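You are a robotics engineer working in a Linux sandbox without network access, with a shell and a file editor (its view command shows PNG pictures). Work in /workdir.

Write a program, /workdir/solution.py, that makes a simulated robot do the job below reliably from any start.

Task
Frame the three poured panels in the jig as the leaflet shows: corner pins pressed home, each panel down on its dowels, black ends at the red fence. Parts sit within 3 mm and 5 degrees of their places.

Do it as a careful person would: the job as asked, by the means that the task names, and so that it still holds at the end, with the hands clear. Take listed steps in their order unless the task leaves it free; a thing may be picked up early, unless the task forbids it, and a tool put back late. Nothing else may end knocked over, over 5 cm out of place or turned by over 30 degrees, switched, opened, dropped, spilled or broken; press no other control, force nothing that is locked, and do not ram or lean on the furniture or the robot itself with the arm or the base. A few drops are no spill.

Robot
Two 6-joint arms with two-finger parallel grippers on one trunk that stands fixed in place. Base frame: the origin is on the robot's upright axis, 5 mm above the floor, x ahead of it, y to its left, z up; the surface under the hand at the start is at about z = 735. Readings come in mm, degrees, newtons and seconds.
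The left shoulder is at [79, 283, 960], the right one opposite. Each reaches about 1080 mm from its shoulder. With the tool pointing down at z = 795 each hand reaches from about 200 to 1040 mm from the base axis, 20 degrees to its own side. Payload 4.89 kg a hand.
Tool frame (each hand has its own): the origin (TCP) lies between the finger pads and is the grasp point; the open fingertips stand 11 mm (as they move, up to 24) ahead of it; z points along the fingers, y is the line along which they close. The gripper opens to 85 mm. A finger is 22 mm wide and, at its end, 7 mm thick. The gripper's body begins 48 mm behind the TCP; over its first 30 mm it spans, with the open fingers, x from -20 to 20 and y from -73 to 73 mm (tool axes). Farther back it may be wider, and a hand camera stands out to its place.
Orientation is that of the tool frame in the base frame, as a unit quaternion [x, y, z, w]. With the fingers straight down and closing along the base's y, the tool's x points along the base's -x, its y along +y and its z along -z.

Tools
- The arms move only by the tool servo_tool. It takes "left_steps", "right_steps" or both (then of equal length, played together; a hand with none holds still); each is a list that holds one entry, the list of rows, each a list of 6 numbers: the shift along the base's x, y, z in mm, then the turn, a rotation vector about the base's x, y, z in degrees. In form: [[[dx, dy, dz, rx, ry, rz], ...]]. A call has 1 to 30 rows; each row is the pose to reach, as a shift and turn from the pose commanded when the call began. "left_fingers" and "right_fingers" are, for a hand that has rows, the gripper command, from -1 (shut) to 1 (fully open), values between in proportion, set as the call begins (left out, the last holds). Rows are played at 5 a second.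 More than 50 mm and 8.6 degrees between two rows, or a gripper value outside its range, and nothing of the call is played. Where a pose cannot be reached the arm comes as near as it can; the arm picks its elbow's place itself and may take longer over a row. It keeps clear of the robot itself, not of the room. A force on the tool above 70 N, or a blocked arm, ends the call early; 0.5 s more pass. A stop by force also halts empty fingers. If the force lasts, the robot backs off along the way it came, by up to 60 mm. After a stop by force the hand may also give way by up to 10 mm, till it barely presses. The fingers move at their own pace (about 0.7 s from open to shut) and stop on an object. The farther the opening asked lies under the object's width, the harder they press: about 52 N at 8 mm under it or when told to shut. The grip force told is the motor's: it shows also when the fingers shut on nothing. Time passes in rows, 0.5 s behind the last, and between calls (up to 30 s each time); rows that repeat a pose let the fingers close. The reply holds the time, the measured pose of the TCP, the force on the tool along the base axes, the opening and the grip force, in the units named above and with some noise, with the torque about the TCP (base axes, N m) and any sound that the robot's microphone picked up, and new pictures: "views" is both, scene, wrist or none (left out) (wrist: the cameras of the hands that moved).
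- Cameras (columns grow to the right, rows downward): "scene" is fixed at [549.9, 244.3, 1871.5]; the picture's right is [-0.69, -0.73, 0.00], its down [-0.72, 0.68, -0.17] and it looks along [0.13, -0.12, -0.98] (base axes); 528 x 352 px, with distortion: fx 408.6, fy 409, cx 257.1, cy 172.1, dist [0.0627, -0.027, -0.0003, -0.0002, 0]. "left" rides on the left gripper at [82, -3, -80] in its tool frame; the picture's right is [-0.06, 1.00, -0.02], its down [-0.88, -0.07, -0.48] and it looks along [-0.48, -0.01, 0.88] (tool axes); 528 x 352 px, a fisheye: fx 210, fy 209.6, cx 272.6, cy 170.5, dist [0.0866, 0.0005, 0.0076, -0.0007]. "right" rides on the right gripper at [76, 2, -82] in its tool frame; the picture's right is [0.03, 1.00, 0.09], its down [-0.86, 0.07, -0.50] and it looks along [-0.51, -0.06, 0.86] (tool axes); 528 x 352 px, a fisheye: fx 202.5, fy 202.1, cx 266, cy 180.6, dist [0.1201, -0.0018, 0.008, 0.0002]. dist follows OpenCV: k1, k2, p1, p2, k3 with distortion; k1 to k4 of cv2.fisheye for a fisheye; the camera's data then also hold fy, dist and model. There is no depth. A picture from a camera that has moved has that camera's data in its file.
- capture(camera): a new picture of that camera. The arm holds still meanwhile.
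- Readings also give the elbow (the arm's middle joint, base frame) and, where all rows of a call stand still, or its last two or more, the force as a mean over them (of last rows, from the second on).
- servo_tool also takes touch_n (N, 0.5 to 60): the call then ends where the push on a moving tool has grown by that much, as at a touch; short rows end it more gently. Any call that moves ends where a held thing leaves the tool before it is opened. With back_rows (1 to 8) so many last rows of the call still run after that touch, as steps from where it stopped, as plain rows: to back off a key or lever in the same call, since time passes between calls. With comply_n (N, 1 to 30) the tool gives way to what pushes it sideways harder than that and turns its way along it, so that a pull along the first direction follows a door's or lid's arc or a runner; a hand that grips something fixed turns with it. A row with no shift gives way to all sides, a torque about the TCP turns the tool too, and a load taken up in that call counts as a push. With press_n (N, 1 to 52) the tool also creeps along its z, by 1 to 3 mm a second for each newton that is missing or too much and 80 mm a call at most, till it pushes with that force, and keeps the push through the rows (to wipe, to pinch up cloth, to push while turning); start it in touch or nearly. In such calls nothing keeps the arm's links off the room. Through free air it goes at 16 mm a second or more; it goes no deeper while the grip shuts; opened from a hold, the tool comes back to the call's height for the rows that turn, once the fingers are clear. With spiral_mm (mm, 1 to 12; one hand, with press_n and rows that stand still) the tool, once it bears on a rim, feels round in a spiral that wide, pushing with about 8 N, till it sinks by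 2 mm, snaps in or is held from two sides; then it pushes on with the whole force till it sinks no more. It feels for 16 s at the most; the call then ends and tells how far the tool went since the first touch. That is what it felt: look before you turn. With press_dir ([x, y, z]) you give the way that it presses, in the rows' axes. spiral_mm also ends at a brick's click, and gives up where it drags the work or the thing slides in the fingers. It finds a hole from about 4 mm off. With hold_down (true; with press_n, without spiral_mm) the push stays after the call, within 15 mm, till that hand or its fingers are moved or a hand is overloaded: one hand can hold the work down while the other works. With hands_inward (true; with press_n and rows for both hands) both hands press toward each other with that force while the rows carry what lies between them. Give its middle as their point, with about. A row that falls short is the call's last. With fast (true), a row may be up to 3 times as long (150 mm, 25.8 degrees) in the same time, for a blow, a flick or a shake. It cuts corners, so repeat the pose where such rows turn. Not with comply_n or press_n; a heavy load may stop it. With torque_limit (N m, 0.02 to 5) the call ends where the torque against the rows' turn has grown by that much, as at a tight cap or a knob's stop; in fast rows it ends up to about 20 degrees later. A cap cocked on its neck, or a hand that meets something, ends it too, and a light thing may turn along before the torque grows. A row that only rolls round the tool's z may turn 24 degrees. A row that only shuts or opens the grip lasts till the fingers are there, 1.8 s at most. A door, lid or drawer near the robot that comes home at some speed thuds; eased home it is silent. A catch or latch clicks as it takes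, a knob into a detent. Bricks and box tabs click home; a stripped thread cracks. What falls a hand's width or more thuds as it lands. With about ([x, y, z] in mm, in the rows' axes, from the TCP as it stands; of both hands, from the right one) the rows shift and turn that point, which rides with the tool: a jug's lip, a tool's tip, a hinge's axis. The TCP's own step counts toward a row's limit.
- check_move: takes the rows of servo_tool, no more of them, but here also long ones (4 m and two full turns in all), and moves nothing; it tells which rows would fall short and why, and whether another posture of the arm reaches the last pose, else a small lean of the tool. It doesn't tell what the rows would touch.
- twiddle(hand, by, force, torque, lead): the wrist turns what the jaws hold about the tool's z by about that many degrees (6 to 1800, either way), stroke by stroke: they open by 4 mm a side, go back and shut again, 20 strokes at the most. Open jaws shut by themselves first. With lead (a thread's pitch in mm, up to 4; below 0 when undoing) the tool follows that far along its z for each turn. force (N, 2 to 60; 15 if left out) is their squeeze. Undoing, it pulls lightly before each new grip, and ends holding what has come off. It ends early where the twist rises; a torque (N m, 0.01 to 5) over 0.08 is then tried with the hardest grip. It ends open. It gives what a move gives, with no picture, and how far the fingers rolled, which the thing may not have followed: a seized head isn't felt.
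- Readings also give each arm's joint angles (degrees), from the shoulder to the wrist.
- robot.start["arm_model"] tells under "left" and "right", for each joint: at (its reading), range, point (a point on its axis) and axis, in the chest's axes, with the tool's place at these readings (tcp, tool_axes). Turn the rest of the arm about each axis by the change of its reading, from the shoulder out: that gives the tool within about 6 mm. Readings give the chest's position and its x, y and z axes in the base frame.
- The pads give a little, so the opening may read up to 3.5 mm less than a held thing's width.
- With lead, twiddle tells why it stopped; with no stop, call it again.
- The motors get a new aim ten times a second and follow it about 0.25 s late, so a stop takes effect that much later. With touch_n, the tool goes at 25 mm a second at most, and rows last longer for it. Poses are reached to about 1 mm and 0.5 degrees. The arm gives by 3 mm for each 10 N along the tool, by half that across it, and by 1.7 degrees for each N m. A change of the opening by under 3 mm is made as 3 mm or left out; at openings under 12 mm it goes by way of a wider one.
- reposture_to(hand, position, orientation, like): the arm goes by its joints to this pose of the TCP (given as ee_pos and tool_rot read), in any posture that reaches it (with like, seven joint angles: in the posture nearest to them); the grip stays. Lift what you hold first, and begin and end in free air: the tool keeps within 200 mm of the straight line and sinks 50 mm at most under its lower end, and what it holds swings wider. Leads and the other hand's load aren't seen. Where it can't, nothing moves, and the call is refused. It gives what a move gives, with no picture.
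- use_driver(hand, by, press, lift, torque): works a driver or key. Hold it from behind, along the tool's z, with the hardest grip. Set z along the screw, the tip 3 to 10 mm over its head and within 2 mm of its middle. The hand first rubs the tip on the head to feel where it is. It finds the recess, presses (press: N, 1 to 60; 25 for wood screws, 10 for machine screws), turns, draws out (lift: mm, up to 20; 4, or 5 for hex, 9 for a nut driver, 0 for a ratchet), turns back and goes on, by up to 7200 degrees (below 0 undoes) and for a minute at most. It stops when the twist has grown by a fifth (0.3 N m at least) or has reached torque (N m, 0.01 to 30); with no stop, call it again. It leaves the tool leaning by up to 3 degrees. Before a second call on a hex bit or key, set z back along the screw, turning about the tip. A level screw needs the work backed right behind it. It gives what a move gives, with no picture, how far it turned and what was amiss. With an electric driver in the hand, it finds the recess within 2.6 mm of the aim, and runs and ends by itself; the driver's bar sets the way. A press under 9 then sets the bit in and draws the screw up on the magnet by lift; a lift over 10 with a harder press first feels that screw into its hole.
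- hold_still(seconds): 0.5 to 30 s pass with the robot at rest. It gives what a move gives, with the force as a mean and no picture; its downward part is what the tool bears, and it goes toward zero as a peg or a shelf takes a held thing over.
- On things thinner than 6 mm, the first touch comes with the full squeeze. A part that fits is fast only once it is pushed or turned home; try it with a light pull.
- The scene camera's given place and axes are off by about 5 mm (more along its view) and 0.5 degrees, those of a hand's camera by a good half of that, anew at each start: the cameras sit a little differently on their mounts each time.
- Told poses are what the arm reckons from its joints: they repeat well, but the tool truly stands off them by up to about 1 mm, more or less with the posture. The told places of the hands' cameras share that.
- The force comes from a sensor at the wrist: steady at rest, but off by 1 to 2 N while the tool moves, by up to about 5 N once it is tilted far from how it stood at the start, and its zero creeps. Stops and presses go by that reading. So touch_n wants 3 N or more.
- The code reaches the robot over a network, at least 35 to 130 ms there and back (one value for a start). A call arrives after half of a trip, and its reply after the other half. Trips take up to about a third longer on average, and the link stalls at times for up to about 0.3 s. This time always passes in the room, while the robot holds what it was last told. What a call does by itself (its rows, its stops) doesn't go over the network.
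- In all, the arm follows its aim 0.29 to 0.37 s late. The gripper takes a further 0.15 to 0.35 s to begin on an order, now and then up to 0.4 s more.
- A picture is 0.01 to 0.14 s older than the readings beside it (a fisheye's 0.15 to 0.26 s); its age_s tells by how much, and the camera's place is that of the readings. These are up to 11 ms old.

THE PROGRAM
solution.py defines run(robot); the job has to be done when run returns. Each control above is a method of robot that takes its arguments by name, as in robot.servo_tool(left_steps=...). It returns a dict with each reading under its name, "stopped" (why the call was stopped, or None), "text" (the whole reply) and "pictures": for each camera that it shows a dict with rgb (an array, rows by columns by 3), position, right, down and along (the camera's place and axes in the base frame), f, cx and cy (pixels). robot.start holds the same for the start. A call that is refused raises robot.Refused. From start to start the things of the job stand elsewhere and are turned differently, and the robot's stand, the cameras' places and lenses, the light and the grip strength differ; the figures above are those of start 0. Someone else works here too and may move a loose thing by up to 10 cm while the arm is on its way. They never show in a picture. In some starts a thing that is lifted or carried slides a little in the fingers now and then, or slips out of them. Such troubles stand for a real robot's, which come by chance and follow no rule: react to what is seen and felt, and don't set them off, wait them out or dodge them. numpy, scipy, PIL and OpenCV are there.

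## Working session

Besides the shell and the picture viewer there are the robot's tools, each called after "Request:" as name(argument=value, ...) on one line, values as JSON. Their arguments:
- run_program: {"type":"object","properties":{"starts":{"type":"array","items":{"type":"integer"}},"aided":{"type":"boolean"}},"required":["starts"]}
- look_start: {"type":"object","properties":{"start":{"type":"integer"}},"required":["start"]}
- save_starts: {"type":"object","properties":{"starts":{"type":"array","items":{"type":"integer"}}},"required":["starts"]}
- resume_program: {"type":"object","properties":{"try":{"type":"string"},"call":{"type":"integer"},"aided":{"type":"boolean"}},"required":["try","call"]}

Start 0 reads:
clock: 0.0
left_ee_pos: [666.4, 369.8, 1037.9]
left_tool_rot: [-0.001, 1.0, 0.0, 0.0]
left_force: [0.0, 0.0, 0.0]
left_wrist_torque: [0.0, 0.0, 0.0]
left_grip_width: 85.0
left_grip_force: 0.0
left_joint angles: [-8.0, 15.3, 0.0, 88.0, 103.3, 90.0, -7.9]
left_elbow: [172.0, 429.0, 1369.9]
right_ee_pos: [528.0, -186.6, 1063.8]
right_tool_rot: [0.0, 1.0, 0.0, 0.0]
right_force: [0.0, 0.0, 0.0]
right_wrist_torque: [0.0, 0.0, 0.0]
right_grip_width: 85.0
right_grip_force: 0.0
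right_joint angles: [11.6, 3.0, 0.0, 98.6, 101.5, 90.0, 11.6]
right_elbow: [80.0, -409.0, 1384.2]
chest position: [0.1, -0.2, 959.9]
chest axes: [[1.0, -0.0001, 0.0], [0.0001, 1.0, 0.0], [0.0, 0.0, 1.0]]
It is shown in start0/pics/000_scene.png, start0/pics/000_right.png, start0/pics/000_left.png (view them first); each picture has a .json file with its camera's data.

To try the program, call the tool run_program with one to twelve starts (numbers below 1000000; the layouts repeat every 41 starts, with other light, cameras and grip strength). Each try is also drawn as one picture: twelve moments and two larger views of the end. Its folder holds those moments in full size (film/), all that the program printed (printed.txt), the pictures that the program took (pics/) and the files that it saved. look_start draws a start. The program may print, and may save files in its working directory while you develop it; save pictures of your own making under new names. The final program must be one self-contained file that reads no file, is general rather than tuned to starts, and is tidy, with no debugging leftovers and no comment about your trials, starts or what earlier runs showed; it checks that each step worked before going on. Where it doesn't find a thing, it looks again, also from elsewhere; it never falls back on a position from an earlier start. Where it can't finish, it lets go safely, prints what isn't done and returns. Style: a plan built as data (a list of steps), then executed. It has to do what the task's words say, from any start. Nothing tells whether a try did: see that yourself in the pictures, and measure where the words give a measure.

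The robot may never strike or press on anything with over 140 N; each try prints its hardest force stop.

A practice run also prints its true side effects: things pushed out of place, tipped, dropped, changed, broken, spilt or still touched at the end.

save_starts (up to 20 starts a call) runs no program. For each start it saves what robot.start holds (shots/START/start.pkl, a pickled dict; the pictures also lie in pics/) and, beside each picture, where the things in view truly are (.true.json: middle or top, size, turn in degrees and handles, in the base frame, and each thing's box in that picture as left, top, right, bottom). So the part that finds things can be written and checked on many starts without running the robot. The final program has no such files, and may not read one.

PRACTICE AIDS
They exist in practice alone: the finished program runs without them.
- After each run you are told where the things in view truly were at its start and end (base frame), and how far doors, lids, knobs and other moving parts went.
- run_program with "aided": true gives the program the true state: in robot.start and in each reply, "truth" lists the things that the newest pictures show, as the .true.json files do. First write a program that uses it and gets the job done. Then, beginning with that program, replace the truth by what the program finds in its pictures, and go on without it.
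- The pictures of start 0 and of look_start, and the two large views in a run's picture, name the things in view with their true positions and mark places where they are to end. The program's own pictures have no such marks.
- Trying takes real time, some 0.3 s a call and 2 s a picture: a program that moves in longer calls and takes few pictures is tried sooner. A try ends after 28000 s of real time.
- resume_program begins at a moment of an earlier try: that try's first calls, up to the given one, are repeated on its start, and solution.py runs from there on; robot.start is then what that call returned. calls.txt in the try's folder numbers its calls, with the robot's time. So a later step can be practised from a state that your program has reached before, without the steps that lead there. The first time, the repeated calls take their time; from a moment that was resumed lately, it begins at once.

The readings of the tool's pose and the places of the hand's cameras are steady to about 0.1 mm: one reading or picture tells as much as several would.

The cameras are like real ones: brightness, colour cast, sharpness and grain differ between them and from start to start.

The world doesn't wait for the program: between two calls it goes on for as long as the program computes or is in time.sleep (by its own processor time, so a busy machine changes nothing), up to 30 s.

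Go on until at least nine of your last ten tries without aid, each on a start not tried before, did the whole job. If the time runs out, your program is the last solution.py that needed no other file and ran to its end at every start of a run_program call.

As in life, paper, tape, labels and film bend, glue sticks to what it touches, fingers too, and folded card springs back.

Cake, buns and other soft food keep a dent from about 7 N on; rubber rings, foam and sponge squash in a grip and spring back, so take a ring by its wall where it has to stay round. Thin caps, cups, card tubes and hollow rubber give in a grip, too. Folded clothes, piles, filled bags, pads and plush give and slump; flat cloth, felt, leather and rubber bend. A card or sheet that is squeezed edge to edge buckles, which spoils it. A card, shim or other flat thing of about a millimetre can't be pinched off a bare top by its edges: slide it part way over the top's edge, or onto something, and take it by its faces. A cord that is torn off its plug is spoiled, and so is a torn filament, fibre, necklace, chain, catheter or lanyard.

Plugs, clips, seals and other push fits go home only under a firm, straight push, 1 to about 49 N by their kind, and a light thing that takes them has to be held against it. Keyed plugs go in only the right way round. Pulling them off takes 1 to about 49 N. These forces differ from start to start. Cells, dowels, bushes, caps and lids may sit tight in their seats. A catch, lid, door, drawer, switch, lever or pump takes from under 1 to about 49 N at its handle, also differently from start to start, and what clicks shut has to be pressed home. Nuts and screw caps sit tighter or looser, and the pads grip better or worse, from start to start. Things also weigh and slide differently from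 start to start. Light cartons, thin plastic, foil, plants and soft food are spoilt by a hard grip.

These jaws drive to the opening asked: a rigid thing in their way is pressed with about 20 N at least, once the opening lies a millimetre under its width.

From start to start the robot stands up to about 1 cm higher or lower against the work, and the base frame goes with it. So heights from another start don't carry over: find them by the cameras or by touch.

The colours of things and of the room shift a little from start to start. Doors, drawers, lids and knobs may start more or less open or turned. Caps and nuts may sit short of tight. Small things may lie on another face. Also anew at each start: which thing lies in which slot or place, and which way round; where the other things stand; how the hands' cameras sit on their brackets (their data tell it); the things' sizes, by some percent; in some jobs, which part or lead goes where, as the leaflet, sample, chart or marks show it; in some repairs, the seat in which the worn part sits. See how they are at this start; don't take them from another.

```bash
cd /workdir; ls -laR . | head -50; cat start0/pics/*.json; nproc; free -g
```

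```text
.:
total 16
drwxr-xr-x  4 agent agent 4096 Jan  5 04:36 .
drwxr-xr-x 22 root  root  4096 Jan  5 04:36 ..
drwxr-xr-x  2 agent agent 4096 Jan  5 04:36 pics
drwxr-xr-x  3 agent agent 4096 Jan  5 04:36 start0

./pics:
total 8
drwxr-xr-x 2 agent agent 4096 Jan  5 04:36 .
drwxr-xr-x 4 agent agent 4096 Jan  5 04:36 ..

./start0:
total 12
drwxr-xr-x 3 agent agent 4096 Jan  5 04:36 .
drwxr-xr-x 4 agent agent 4096 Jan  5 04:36 ..
drwxr-xr-x 2 agent agent 4096 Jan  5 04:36 pics

./start0/pics:
total 860
drwxr-xr-x 2 agent agent   4096 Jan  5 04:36 .
drwxr-xr-x 3 agent agent   4096 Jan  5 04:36 ..
-rw-r--r-- 1 agent agent    272 Jan  1  1970 000_left.json
-rw-r--r-- 1 agent agent 303902 Jan  1  1970 000_left.png
-rw-r--r-- 1 agent agent    274 Jan  1  1970 000_right.json
-rw-r--r-- 1 agent agent 280755 Jan  1  1970 000_right.png
-rw-r--r-- 1 agent agent    275 Jan  1  1970 000_scene.json
-rw-r--r-- 1 agent agent 268963 Jan  1  1970 000_scene.png
{"position": [584.3, 365.4, 1116.2], "right": [0.0613, 0.9979, 0.0239], "down": [0.876, -0.0652, 0.4779], "along": [0.4784, -0.0084, -0.8781], "f": 210.0, "cx": 272.6, "cy": 170.5, "fy": 209.6, "dist": [0.0866, 0.0005, 0.0076, -0.0007], "model": "fisheye", "age_s": 0.204}{"position": [454.1, -184.3, 1144.4], "right": [-0.0266, 0.9956, -0.0895], "down": [0.8606, 0.0684, 0.5046], "along": [0.5086, -0.0636, -0.8587], "f": 202.5, "cx": 266.0, "cy": 180.6, "fy": 202.1, "dist": [0.1201, -0.0018, 0.008, 0.0002], "model": "fisheye", "age_s": 0.184}{"position": [549.9, 244.3, 1871.5], "right": [-0.6873, -0.7264, 0.0], "down": [-0.7154, 0.6769, -0.173], "along": [0.1256, -0.1189, -0.9849], "f": 408.6, "cx": 257.1, "cy": 172.1, "fy": 409.0, "dist": [0.0627, -0.027, -0.0003, -0.0002, 0], "model": "radial", "age_s": 0.088}2
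               total        used        free      shared  buff/cache   available
Mem:               3           0           3           0           0           3
Swap:              0           0           0
```

View /workdir/start0/pics/000_scene.png

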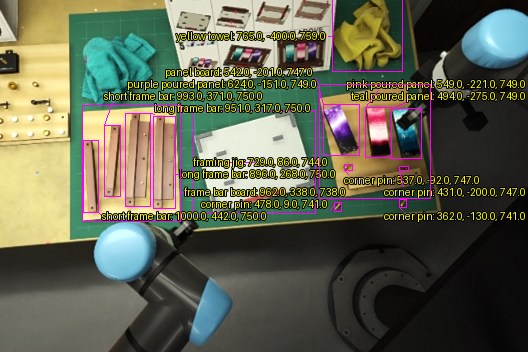

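View /workdir/start0/pics/000_right.png

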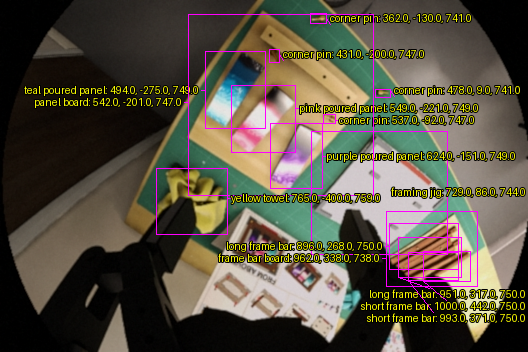

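View /workdir/start0/pics/000_left.png

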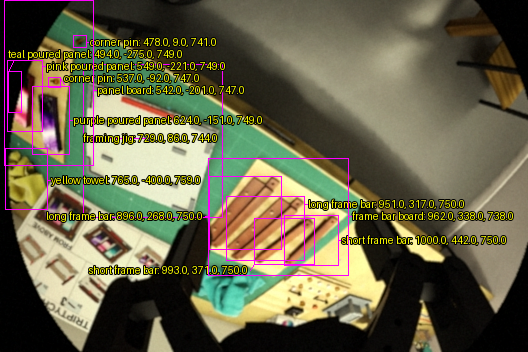

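Request:
save_starts(starts=[0,1,2,3,4,5,6,7,8,9,10,11,12,13,14,15,16,17,18,19])

```text
shots/0: start.pkl, pics/000_scene.true.json, pics/000_right.true.json, pics/000_left.true.json
shots/1: start.pkl, pics/000_scene.true.json, pics/000_right.true.json, pics/000_left.true.json
shots/2: start.pkl, pics/000_scene.true.json, pics/000_right.true.json, pics/000_left.true.json
shots/3: start.pkl, pics/000_scene.true.json, pics/000_right.true.json, pics/000_left.true.json
shots/4: start.pkl, pics/000_scene.true.json, pics/000_right.true.json, pics/000_left.true.json
shots/5: start.pkl, pics/000_scene.true.json, pics/000_right.true.json, pics/000_left.true.json
shots/6: start.pkl, pics/000_scene.true.json, pics/000_right.true.json, pics/000_left.true.json
shots/7: start.pkl, pics/000_scene.true.json, pics/000_right.true.json, pics/000_left.true.json
shots/8: start.pkl, pics/000_scene.true.json, pics/000_right.true.json, pics/000_left.true.json
shots/9: start.pkl, pics/000_scene.true.json, pics/000_right.true.json, pics/000_left.true.json
shots/10: start.pkl, pics/000_scene.true.json, pics/000_right.true.json, pics/000_left.true.json
shots/11: start.pkl, pics/000_scene.true.json, pics/000_right.true.json, pics/000_left.true.json
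shots/12: start.pkl, pics/000_scene.true.json, pics/000_right.true.json, pics/000_left.true.json
shots/13: start.pkl, pics/000_scene.true.json, pics/000_right.true.json, pics/000_left.true.json
shots/14: start.pkl, pics/000_scene.true.json, pics/000_right.true.json, pics/000_left.true.json
shots/15: start.pkl, pics/000_scene.true.json, pics/000_right.true.json, pics/000_left.true.json
shots/16: start.pkl, pics/000_scene.true.json, pics/000_right.true.json, pics/000_left.true.json
shots/17: start.pkl, pics/000_scene.true.json, pics/000_right.true.json, pics/000_left.true.json
shots/18: start.pkl, pics/000_scene.true.json, pics/000_right.true.json, pics/000_left.true.json
shots/19: start.pkl, pics/000_scene.true.json, pics/000_right.true.json, pics/000_left.true.json
```

```bash
cd /workdir; ls -R shots/0; cat shots/0/pics/000_scene.true.json; python3 -c "
import pickle
d=pickle.load(open('shots/0/start.pkl','rb'))
for k,v in d.items():
    if k=='pictures':
        for c,p in v.items(): print(c,{a:(b if a!='rgb' else b.shape) for a,b in p.items()})
    else: print(k,v)
"; python3 -V; python3 -c "import cv2,scipy,numpy;print(cv2.__version__,scipy.__version__,numpy.__version__)"; pip list 2>/dev/null
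```

```text
shots/0:
pics
start.pkl

shots/0/pics:
000_left.json
000_left.png
000_left.true.json
000_right.json
000_right.png
000_right.true.json
000_scene.json
000_scene.png
000_scene.true.json
{"time_s": 0.0, "things": [{"name": "framing jig", "centre": [729.0, 86.0, 744.0], "size": [289.0, 225.0, 17.0], "yaw": -118.0, "tilt": 0, "foot_top_z": [735.0, 752.0], "box": [193, 110, 315, 213]}, {"name": "long frame bar", "centre": [951.0, 317.0, 750.0], "size": [262.0, 50.0, 17.0], "yaw": 136.0, "tilt": 0, "foot_top_z": [741.0, 758.0], "box": [125, 113, 150, 206]}, {"name": "short frame bar", "centre": [1000.0, 442.0, 750.0], "size": [198.0, 21.0, 17.0], "yaw": -35.0, "tilt": 0, "foot_top_z": [741.0, 758.0], "box": [83, 140, 98, 212]}, {"name": "long frame bar", "centre": [896.0, 268.0, 750.0], "size": [262.0, 50.0, 17.0], "yaw": 138.0, "tilt": 0, "foot_top_z": [741.0, 758.0], "box": [153, 116, 175, 208]}, {"name": "short frame bar", "centre": [993.0, 371.0, 750.0], "size": [198.0, 21.0, 17.0], "yaw": 135.0, "tilt": 0, "foot_top_z": [741.0, 758.0], "box": [104, 125, 120, 196]}, {"name": "teal poured panel", "centre": [494.0, -275.0, 749.0], "size": [48.0, 136.0, 17.0], "yaw": -124.0, "tilt": 0, "foot_top_z": [741.0, 758.0], "box": [391, 108, 421, 158]}, {"name": "pink poured panel", "centre": [549.0, -221.0, 749.0], "size": [48.0, 136.0, 17.0], "yaw": -129.0, "tilt": 0, "foot_top_z": [741.0, 758.0], "box": [365, 107, 391, 157]}, {"name": "purple poured panel", "centre": [624.0, -151.0, 749.0], "size": [48.0, 136.0, 17.0], "yaw": -113.0, "tilt": 0, "foot_top_z": [741.0, 758.0], "box": [323, 104, 359, 155]}, {"name": "corner pin", "centre": [537.0, -92.0, 747.0], "size": [13.0, 13.0, 23.0], "yaw": -107.0, "tilt": 90, "foot_top_z": [741.0, 753.0], "box": [344, 164, 352, 170]},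 {"name": "corner pin", "centre": [478.0, 9.0, 741.0], "size": [13.0, 13.0, 23.0], "yaw": 95.0, "tilt": 90, "foot_top_z": [735.0, 747.0], "box": [334, 202, 341, 211]}, {"name": "corner pin", "centre": [431.0, -200.0, 747.0], "size": [13.0, 13.0, 23.0], "yaw": 32.0, "tilt": 90, "foot_top_z": [741.0, 753.0], "box": [399, 166, 408, 170]}, {"name": "corner pin", "centre": [362.0, -130.0, 741.0], "size": [13.0, 13.0, 23.0], "yaw": -78.0, "tilt": 90, "foot_top_z": [735.0, 747.0], "box": [399, 199, 406, 207]}, {"name": "panel board", "centre": [542.0, -201.0, 747.0], "size": [252.0, 291.0, 24.0], "yaw": -124.0, "tilt": 0, "foot_top_z": [735.0, 759.0], "box": [319, 84, 430, 198]}, {"name": "frame bar board", "centre": [962.0, 338.0, 738.0], "size": [261.0, 307.0, 6.0], "yaw": -129.0, "tilt": 0, "foot_top_z": [735.0, 741.0], "box": [82, 105, 180, 221]}, {"name": "yellow towel", "centre": [765.0, -400.0, 759.0], "corners": [[713.0, -309.0, 757.0], [670.0, -435.0, 758.0], [847.0, -493.0, 741.0], [852.0, -340.0, 736.0]], "top_z": 814.0, "own_corners": [[713.0, -309.0, 757.0], [697.0, -426.0, 736.0], [852.0, -449.0, 736.0], [759.0, -310.0, 736.0]], "lies_open": 0.19, "box": [332, -3, 402, 71]}]}stopped None
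text clock: 0.0
left_ee_pos: [666.4, 369.8, 1037.9]
left_tool_rot: [-0.001, 1.0, 0.0, 0.0]
left_force: [0.0, 0.0, 0.0]
left_wrist_torque: [0.0, 0.0, 0.0]
left_grip_width: 85.0
left_grip_force: 0.0
left_joint angles: [-8.0, 15.3, 0.0, 88.0, 103.3, 90.0, -7.9]
left_elbow: [172.0, 429.0, 1369.9]
right_ee_pos: [528.0, -186.6, 1063.8]
right_tool_rot: [0.0, 1.0, 0.0, 0.0]
right_force: [0.0, 0.0, 0.0]
right_wrist_torque: [0.0, 0.0, 0.0]
right_grip_width: 85.0
right_grip_force: 0.0
right_joint angles: [11.6, 3.0, 0.0, 98.6, 101.5, 90.0, 11.6]
right_elbow: [80.0, -409.0, 1384.2]
chest position: [0.1, -0.2, 959.9]
chest axes: [[1.0, -0.0001, 0.0], [0.0001, 1.0, 0.0], [0.0, 0.0, 1.0]]
clock 0.0
left_ee_pos [666.4, 369.8, 1037.9]
left_tool_rot [-0.001, 1.0, 0.0, 0.0]
left_force [0.0, 0.0, 0.0]
left_wrist_torque [0.0, 0.0, 0.0]
left_grip_width 85.0
left_grip_force 0.0
left_joint angles [-8.0, 15.3, 0.0, 88.0, 103.3, 90.0, -7.9]
left_elbow [172.0, 429.0, 1369.9]
right_ee_pos [528.0, -186.6, 1063.8]
right_tool_rot [0.0, 1.0, 0.0, 0.0]
right_force [0.0, 0.0, 0.0]
right_wrist_torque [0.0, 0.0, 0.0]
right_grip_width 85.0
right_grip_force 0.0
right_joint angles [11.6, 3.0, 0.0, 98.6, 101.5, 90.0, 11.6]
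right_elbow [80.0, -409.0, 1384.2]
chest position [0.1, -0.2, 959.9]
chest axes [[1.0, -0.0001, 0.0], [0.0001, 1.0, 0.0], [0.0, 0.0, 1.0]]
scene {'position': array([ 549.9,  244.3, 1871.5]), 'right': array([-0.6873, -0.7264,  0.    ]), 'down': array([-0.7154,  0.6769, -0.173 ]), 'along': array([ 0.1256, -0.1189, -0.9849]), 'f': 408.6, 'cx': 257.1, 'cy': 172.1, 'fy': 409.0, 'dist': array([ 0.0627, -0.027 , -0.0003, -0.0002,  0.    ]), 'model': 'radial', 'age_s': 0.088, 'rgb': (352, 528, 3)}
right {'position': array([ 454.1, -184.3, 1144.4]), 'right': array([-0.0266,  0.9956, -0.0895]), 'down': array([0.8606, 0.0684, 0.5046]), 'along': array([ 0.5086, -0.0636, -0.8587]), 'f': 202.5, 'cx': 266.0, 'cy': 180.6, 'fy': 202.1, 'dist': array([ 0.1201, -0.0018,  0.008 ,  0.0002]), 'model': 'fisheye', 'age_s': 0.184, 'rgb': (352, 528, 3)}
left {'position': array([ 584.3,  365.4, 1116.2]), 'right': array([0.0613, 0.9979, 0.0239]), 'down': array([ 0.876 , -0.0652,  0.4779]), 'along': array([ 0.4784, -0.0084, -0.8781]), 'f': 210.0, 'cx': 272.6, 'cy': 170.5, 'fy': 209.6, 'dist': array([ 0.0866,  0.0005,  0.0076, -0.0007]), 'model': 'fisheye', 'age_s': 0.204, 'rgb': (352, 528, 3)}
arm_model {'left': {'at': [-7.99, 15.27, 0.0, 88.0, 103.26, 90.02, -7.9], 'range': [[-170.0, 170.0], [-95.0, 112.0], [0.0, 0.0], [2.0, 164.0], [-66.0, 273.0], [-170.0, 170.0], [-175.0, 175.0]], 'point': [[60.0, 420.0, 0.0], [79.2, 283.3, 0.0], [79.2, 283.3, 0.0], [171.9, 428.6, 410.0], [549.7, 481.7, 320.0], [567.3, 355.9, 320.0], [666.3, 369.9, 220.0]], 'axis': [[0.0, 0.0, -1.0], [-0.139, 0.9903, 0.0], [0.0, 0.0, 0.0], [-0.139, 0.9903, 0.0], [0.139, -0.9903, 0.0], [0.9903, 0.139, -0.0002], [0.0002, -0.0004, 1.0]], 'slides': [False, False, False, False, False, False, False], 'tcp': [666.3, 369.9, 77.9], 'tool_axes':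 [[-1.0, -0.0015, 0.0002], [-0.0015, 1.0, 0.0004], [-0.0002, 0.0004, -1.0]]}, 'right': {'at': [11.64, 2.95, 0.0, 98.62, 101.55, 90.01, 11.63], 'range': [[-170.0, 170.0], [-95.0, 112.0], [0.0, 0.0], [2.0, 164.0], [-66.0, 273.0], [-170.0, 170.0], [-175.0, 175.0]], 'point': [[60.0, -420.0, 0.0], [32.2, -284.8, 0.0], [32.2, -284.8, 0.0], [80.0, -408.7, 424.4], [456.2, -331.2, 345.8], [430.5, -206.8, 345.8], [528.4, -186.7, 245.7]], 'axis': [[0.0, 0.0, 1.0], [-0.2018, 0.9794, 0.0], [0.0, 0.0, 0.0], [-0.2018, 0.9794, 0.0], [0.2018, -0.9794, 0.0], [-0.9794, -0.2018, 0.0005], [-0.0005, -0.0003, -1.0]], 'slides': [False, False, False, False, False, False, False], 'tcp': [528.4, -186.7, 103.7], 'tool_axes': [[-1.0, -0.0003, 0.0005], [-0.0003, 1.0, -0.0003], [-0.0005, -0.0003, -1.0]]}}
Python 3.13.15
4.12.0 1.16.1 2.3.5
```

Request:
save_starts(starts=[20,21,22,23,24,25,26,27,28,29,30,31,32,33,34,35,36,37,38,39])

```text
shots/20: start.pkl, pics/000_scene.true.json, pics/000_right.true.json, pics/000_left.true.json
shots/21: start.pkl, pics/000_scene.true.json, pics/000_right.true.json, pics/000_left.true.json
shots/22: start.pkl, pics/000_scene.true.json, pics/000_right.true.json, pics/000_left.true.json
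shots/23: start.pkl, pics/000_scene.true.json, pics/000_right.true.json, pics/000_left.true.json
shots/24: start.pkl, pics/000_scene.true.json, pics/000_right.true.json, pics/000_left.true.json
shots/25: start.pkl, pics/000_scene.true.json, pics/000_right.true.json, pics/000_left.true.json
shots/26: start.pkl, pics/000_scene.true.json, pics/000_right.true.json, pics/000_left.true.json
shots/27: start.pkl, pics/000_scene.true.json, pics/000_right.true.json, pics/000_left.true.json
shots/28: start.pkl, pics/000_scene.true.json, pics/000_right.true.json, pics/000_left.true.json
shots/29: start.pkl, pics/000_scene.true.json, pics/000_right.true.json, pics/000_left.true.json
shots/30: start.pkl, pics/000_scene.true.json, pics/000_right.true.json, pics/000_left.true.json
shots/31: start.pkl, pics/000_scene.true.json, pics/000_right.true.json, pics/000_left.true.json
shots/32: start.pkl, pics/000_scene.true.json, pics/000_right.true.json, pics/000_left.true.json
shots/33: start.pkl, pics/000_scene.true.json, pics/000_right.true.json, pics/000_left.true.json
shots/34: start.pkl, pics/000_scene.true.json, pics/000_right.true.json, pics/000_left.true.json
shots/35: start.pkl, pics/000_scene.true.json, pics/000_right.true.json, pics/000_left.true.json
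shots/36: start.pkl, pics/000_scene.true.json, pics/000_right.true.json, pics/000_left.true.json
shots/37: start.pkl, pics/000_scene.true.json, pics/000_right.true.json, pics/000_left.true.json
shots/38: start.pkl, pics/000_scene.true.json, pics/000_right.true.json, pics/000_left.true.json
shots/39: start.pkl, pics/000_scene.true.json, pics/000_right.true.json, pics/000_left.true.json
```

Request:
save_starts(starts=[40])

```text
shots/40: start.pkl, pics/000_scene.true.json, pics/000_right.true.json, pics/000_left.true.json
```

```bash
cd /workdir; mkdir -p v; python3 -c "
import pickle,cv2,numpy as np
ims=[]
for s in range(12):
    d=pickle.load(open(f'shots/{s}/start.pkl','rb'))
    im=d['pictures']['scene']['rgb'][:,:,::-1].copy()
    cv2.putText(im,str(s),(5,340),0,1,(0,255,255),2)
    ims.append(im)
    if s==0: cv2.imwrite('v/s0.png',cv2.resize(im,None,fx=3,fy=3,interpolation=cv2.INTER_CUBIC))
cv2.imwrite('v/m.png',np.vstack([np.hstack(ims[i:i+3]) for i in range(0,12,3)]))
"
```

```text
(no output)
```

View /workdir/v/s0.png

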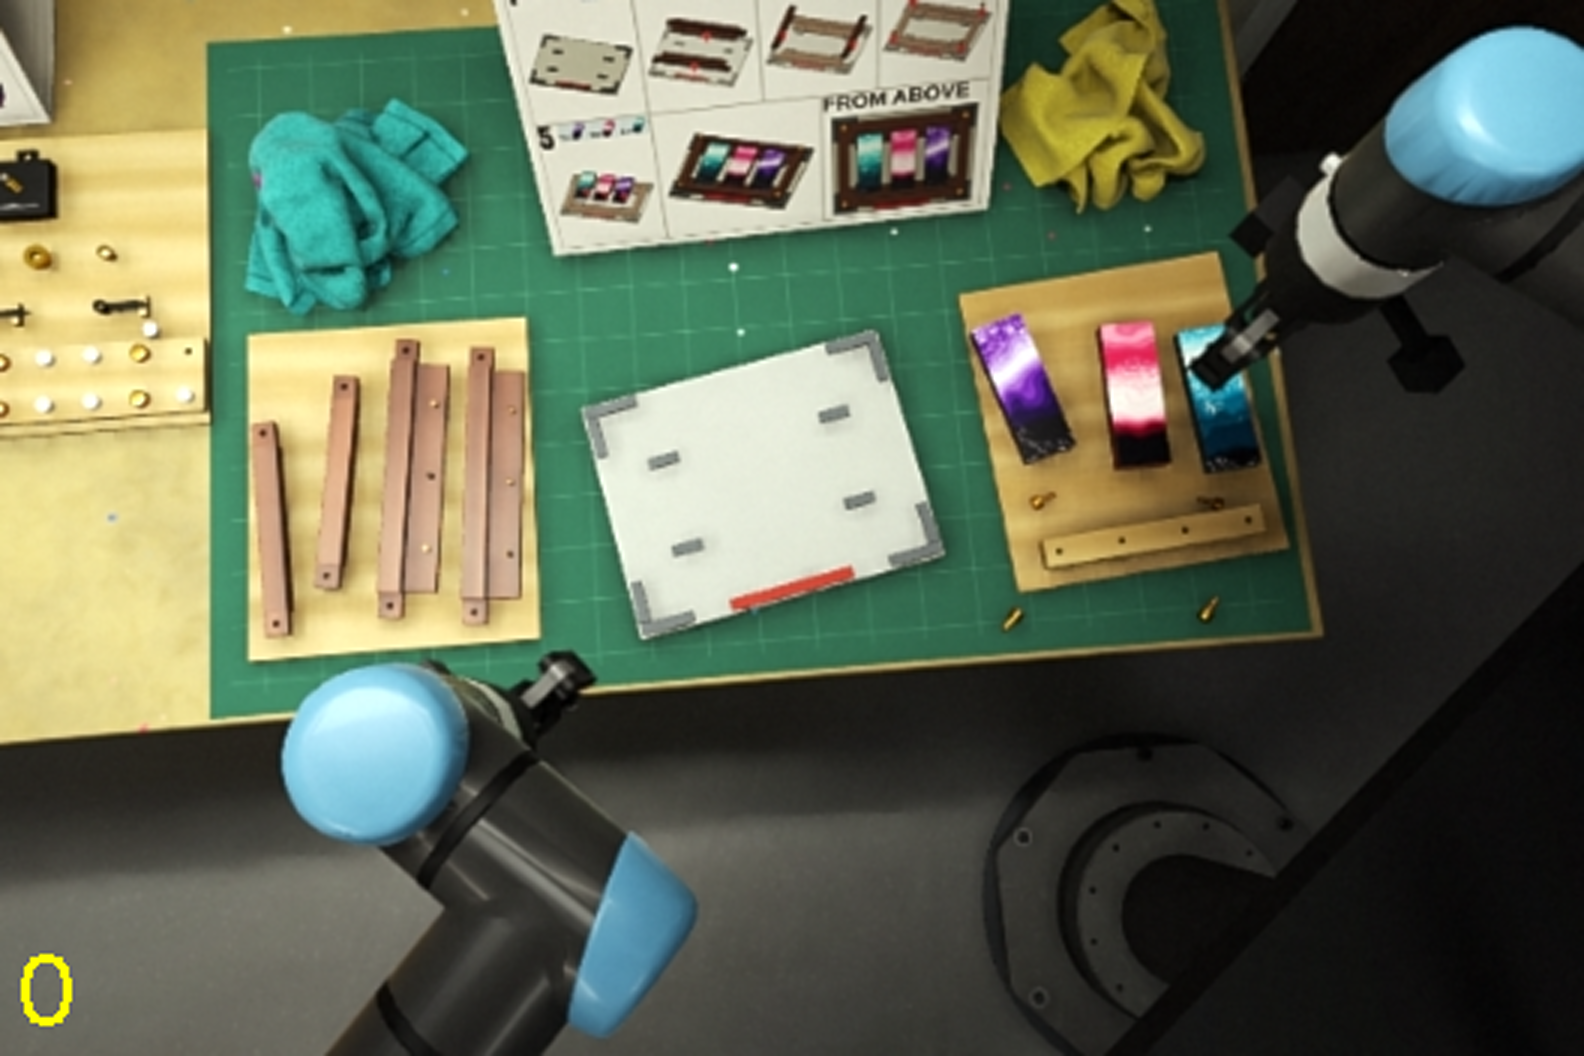

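View /workdir/v/m.png

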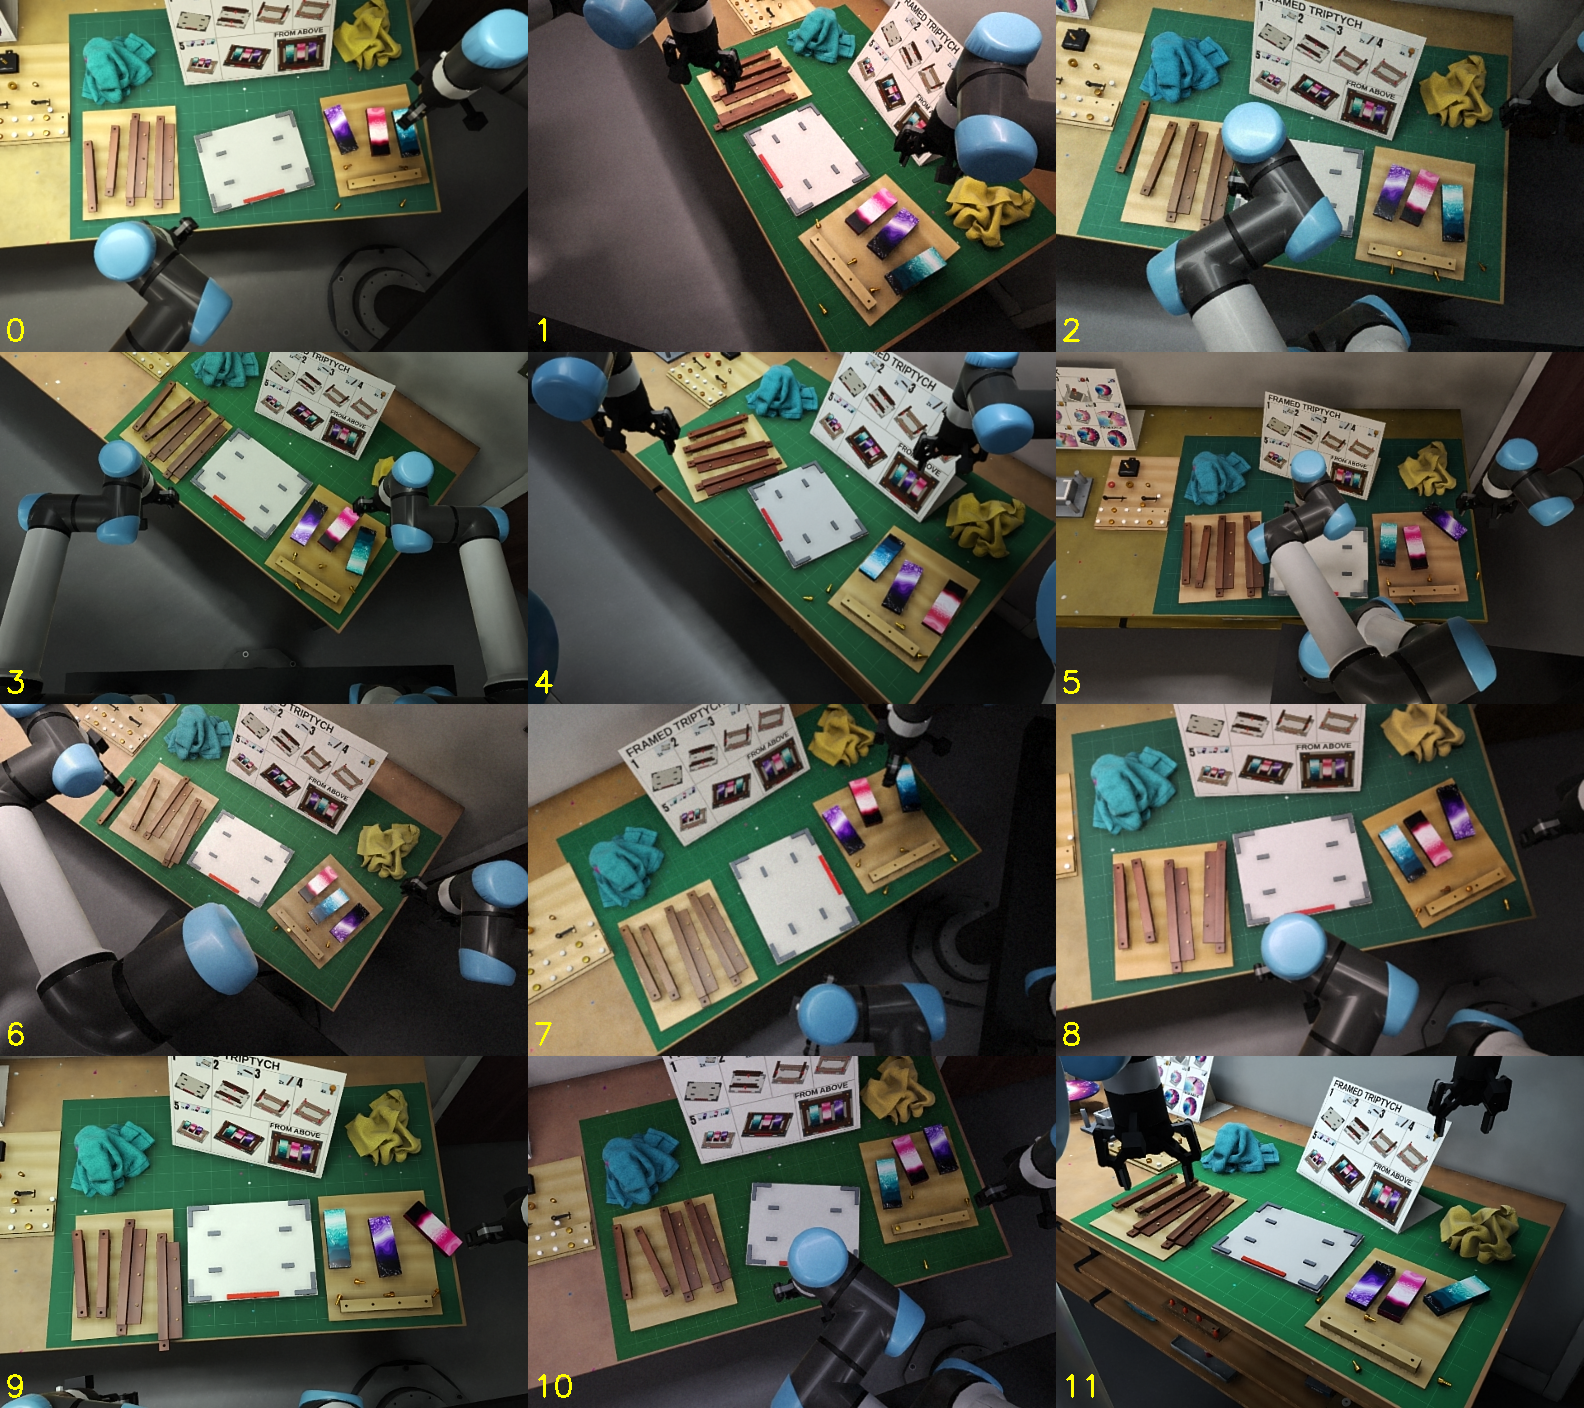

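```bash
cd /workdir; python3 -c "
import pickle,cv2,numpy as np
for k,rng in enumerate([range(12,27),range(27,42)]):
  ims=[]
  for s in rng:
    s=min(s,40)
    d=pickle.load(open(f'shots/{s}/start.pkl','rb'))
    im=d['pictures']['scene']['rgb'][:,:,::-1].copy()
    cv2.putText(im,str(s),(5,340),0,1,(0,255,255),2)
    ims.append(im)
  cv2.imwrite(f'v/m{k}.png',np.vstack([np.hstack(ims[i:i+3]) for i in range(0,15,3)]))
"
cat > tr.py <<'E'
import json,pickle
def truth(s):
    T=[]
    for c in ['scene','left','right']:
        for t in json.load(open(f'/workdir/shots/{s}/pics/000_{c}.true.json'))['things']:
            if not any(u['name']==t['name'] and u.get('centre')==t.get('centre') for u in T): T.append(t)
    return T
def start(s): return pickle.load(open(f'/workdir/shots/{s}/start.pkl','rb'))
E
python3 -c "
from tr import *
names=set()
for s in range(41):
    T=truth(s); d=start(s)
    names|={t['name'] for t in T}
    f=lambda n:[t for t in T if n in t['name']]
    I=lambda v:[int(x) for x in v]
    j=f('jig')[0]
    print(s,'jig',I(j['centre']),I(j['size']),int(j['yaw']),'bb',I(f('bar board')[0]['centre'][:2]),'pb',I(f('panel board')[0]['centre'][:2]),I(f('long')[0]['size']),I(f('short')[0]['size']),I(f('teal p')[0]['size']),I(f('pin')[-1]['size']),[t['tilt'] for t in f('corner pin')])
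print(names)
"
```

```text
0 jig [729, 86, 744] [289, 225, 17] -118 bb [962, 338] pb [542, -201] [262, 50, 17] [198, 21, 17] [48, 136, 17] [13, 13, 23] [90, 90, 90, 90]
1 jig [724, 9, 741] [295, 230, 18] -133 bb [932, 230] pb [530, -228] [268, 52, 18] [202, 22, 18] [50, 139, 18] [13, 13, 24] [90, 90, 90, 90]
2 jig [491, 464, 756] [292, 227, 18] -95 bb [503, 752] pb [447, 173] [264, 51, 18] [200, 22, 18] [49, 137, 18] [13, 13, 24] [96, 0, 90, 90]Traceback (most recent call last):
  File "<string>", line 10, in <module>
    print(s,'jig',I(j['centre']),I(j['size']),int(j['yaw']),'bb',I(f('bar board')[0]['centre'][:2]),'pb',I(f('panel board')[0]['centre'][:2]),I(f('long')[0]['size']),I(f('short')[0]['size']),I(f('teal p')[0]['size']),I(f('pin')[-1]['size']),[t['tilt'] for t in f('corner pin')])
                                                                   ~~~~~~~~~~~~~~^^^
IndexError: list index out of range
```

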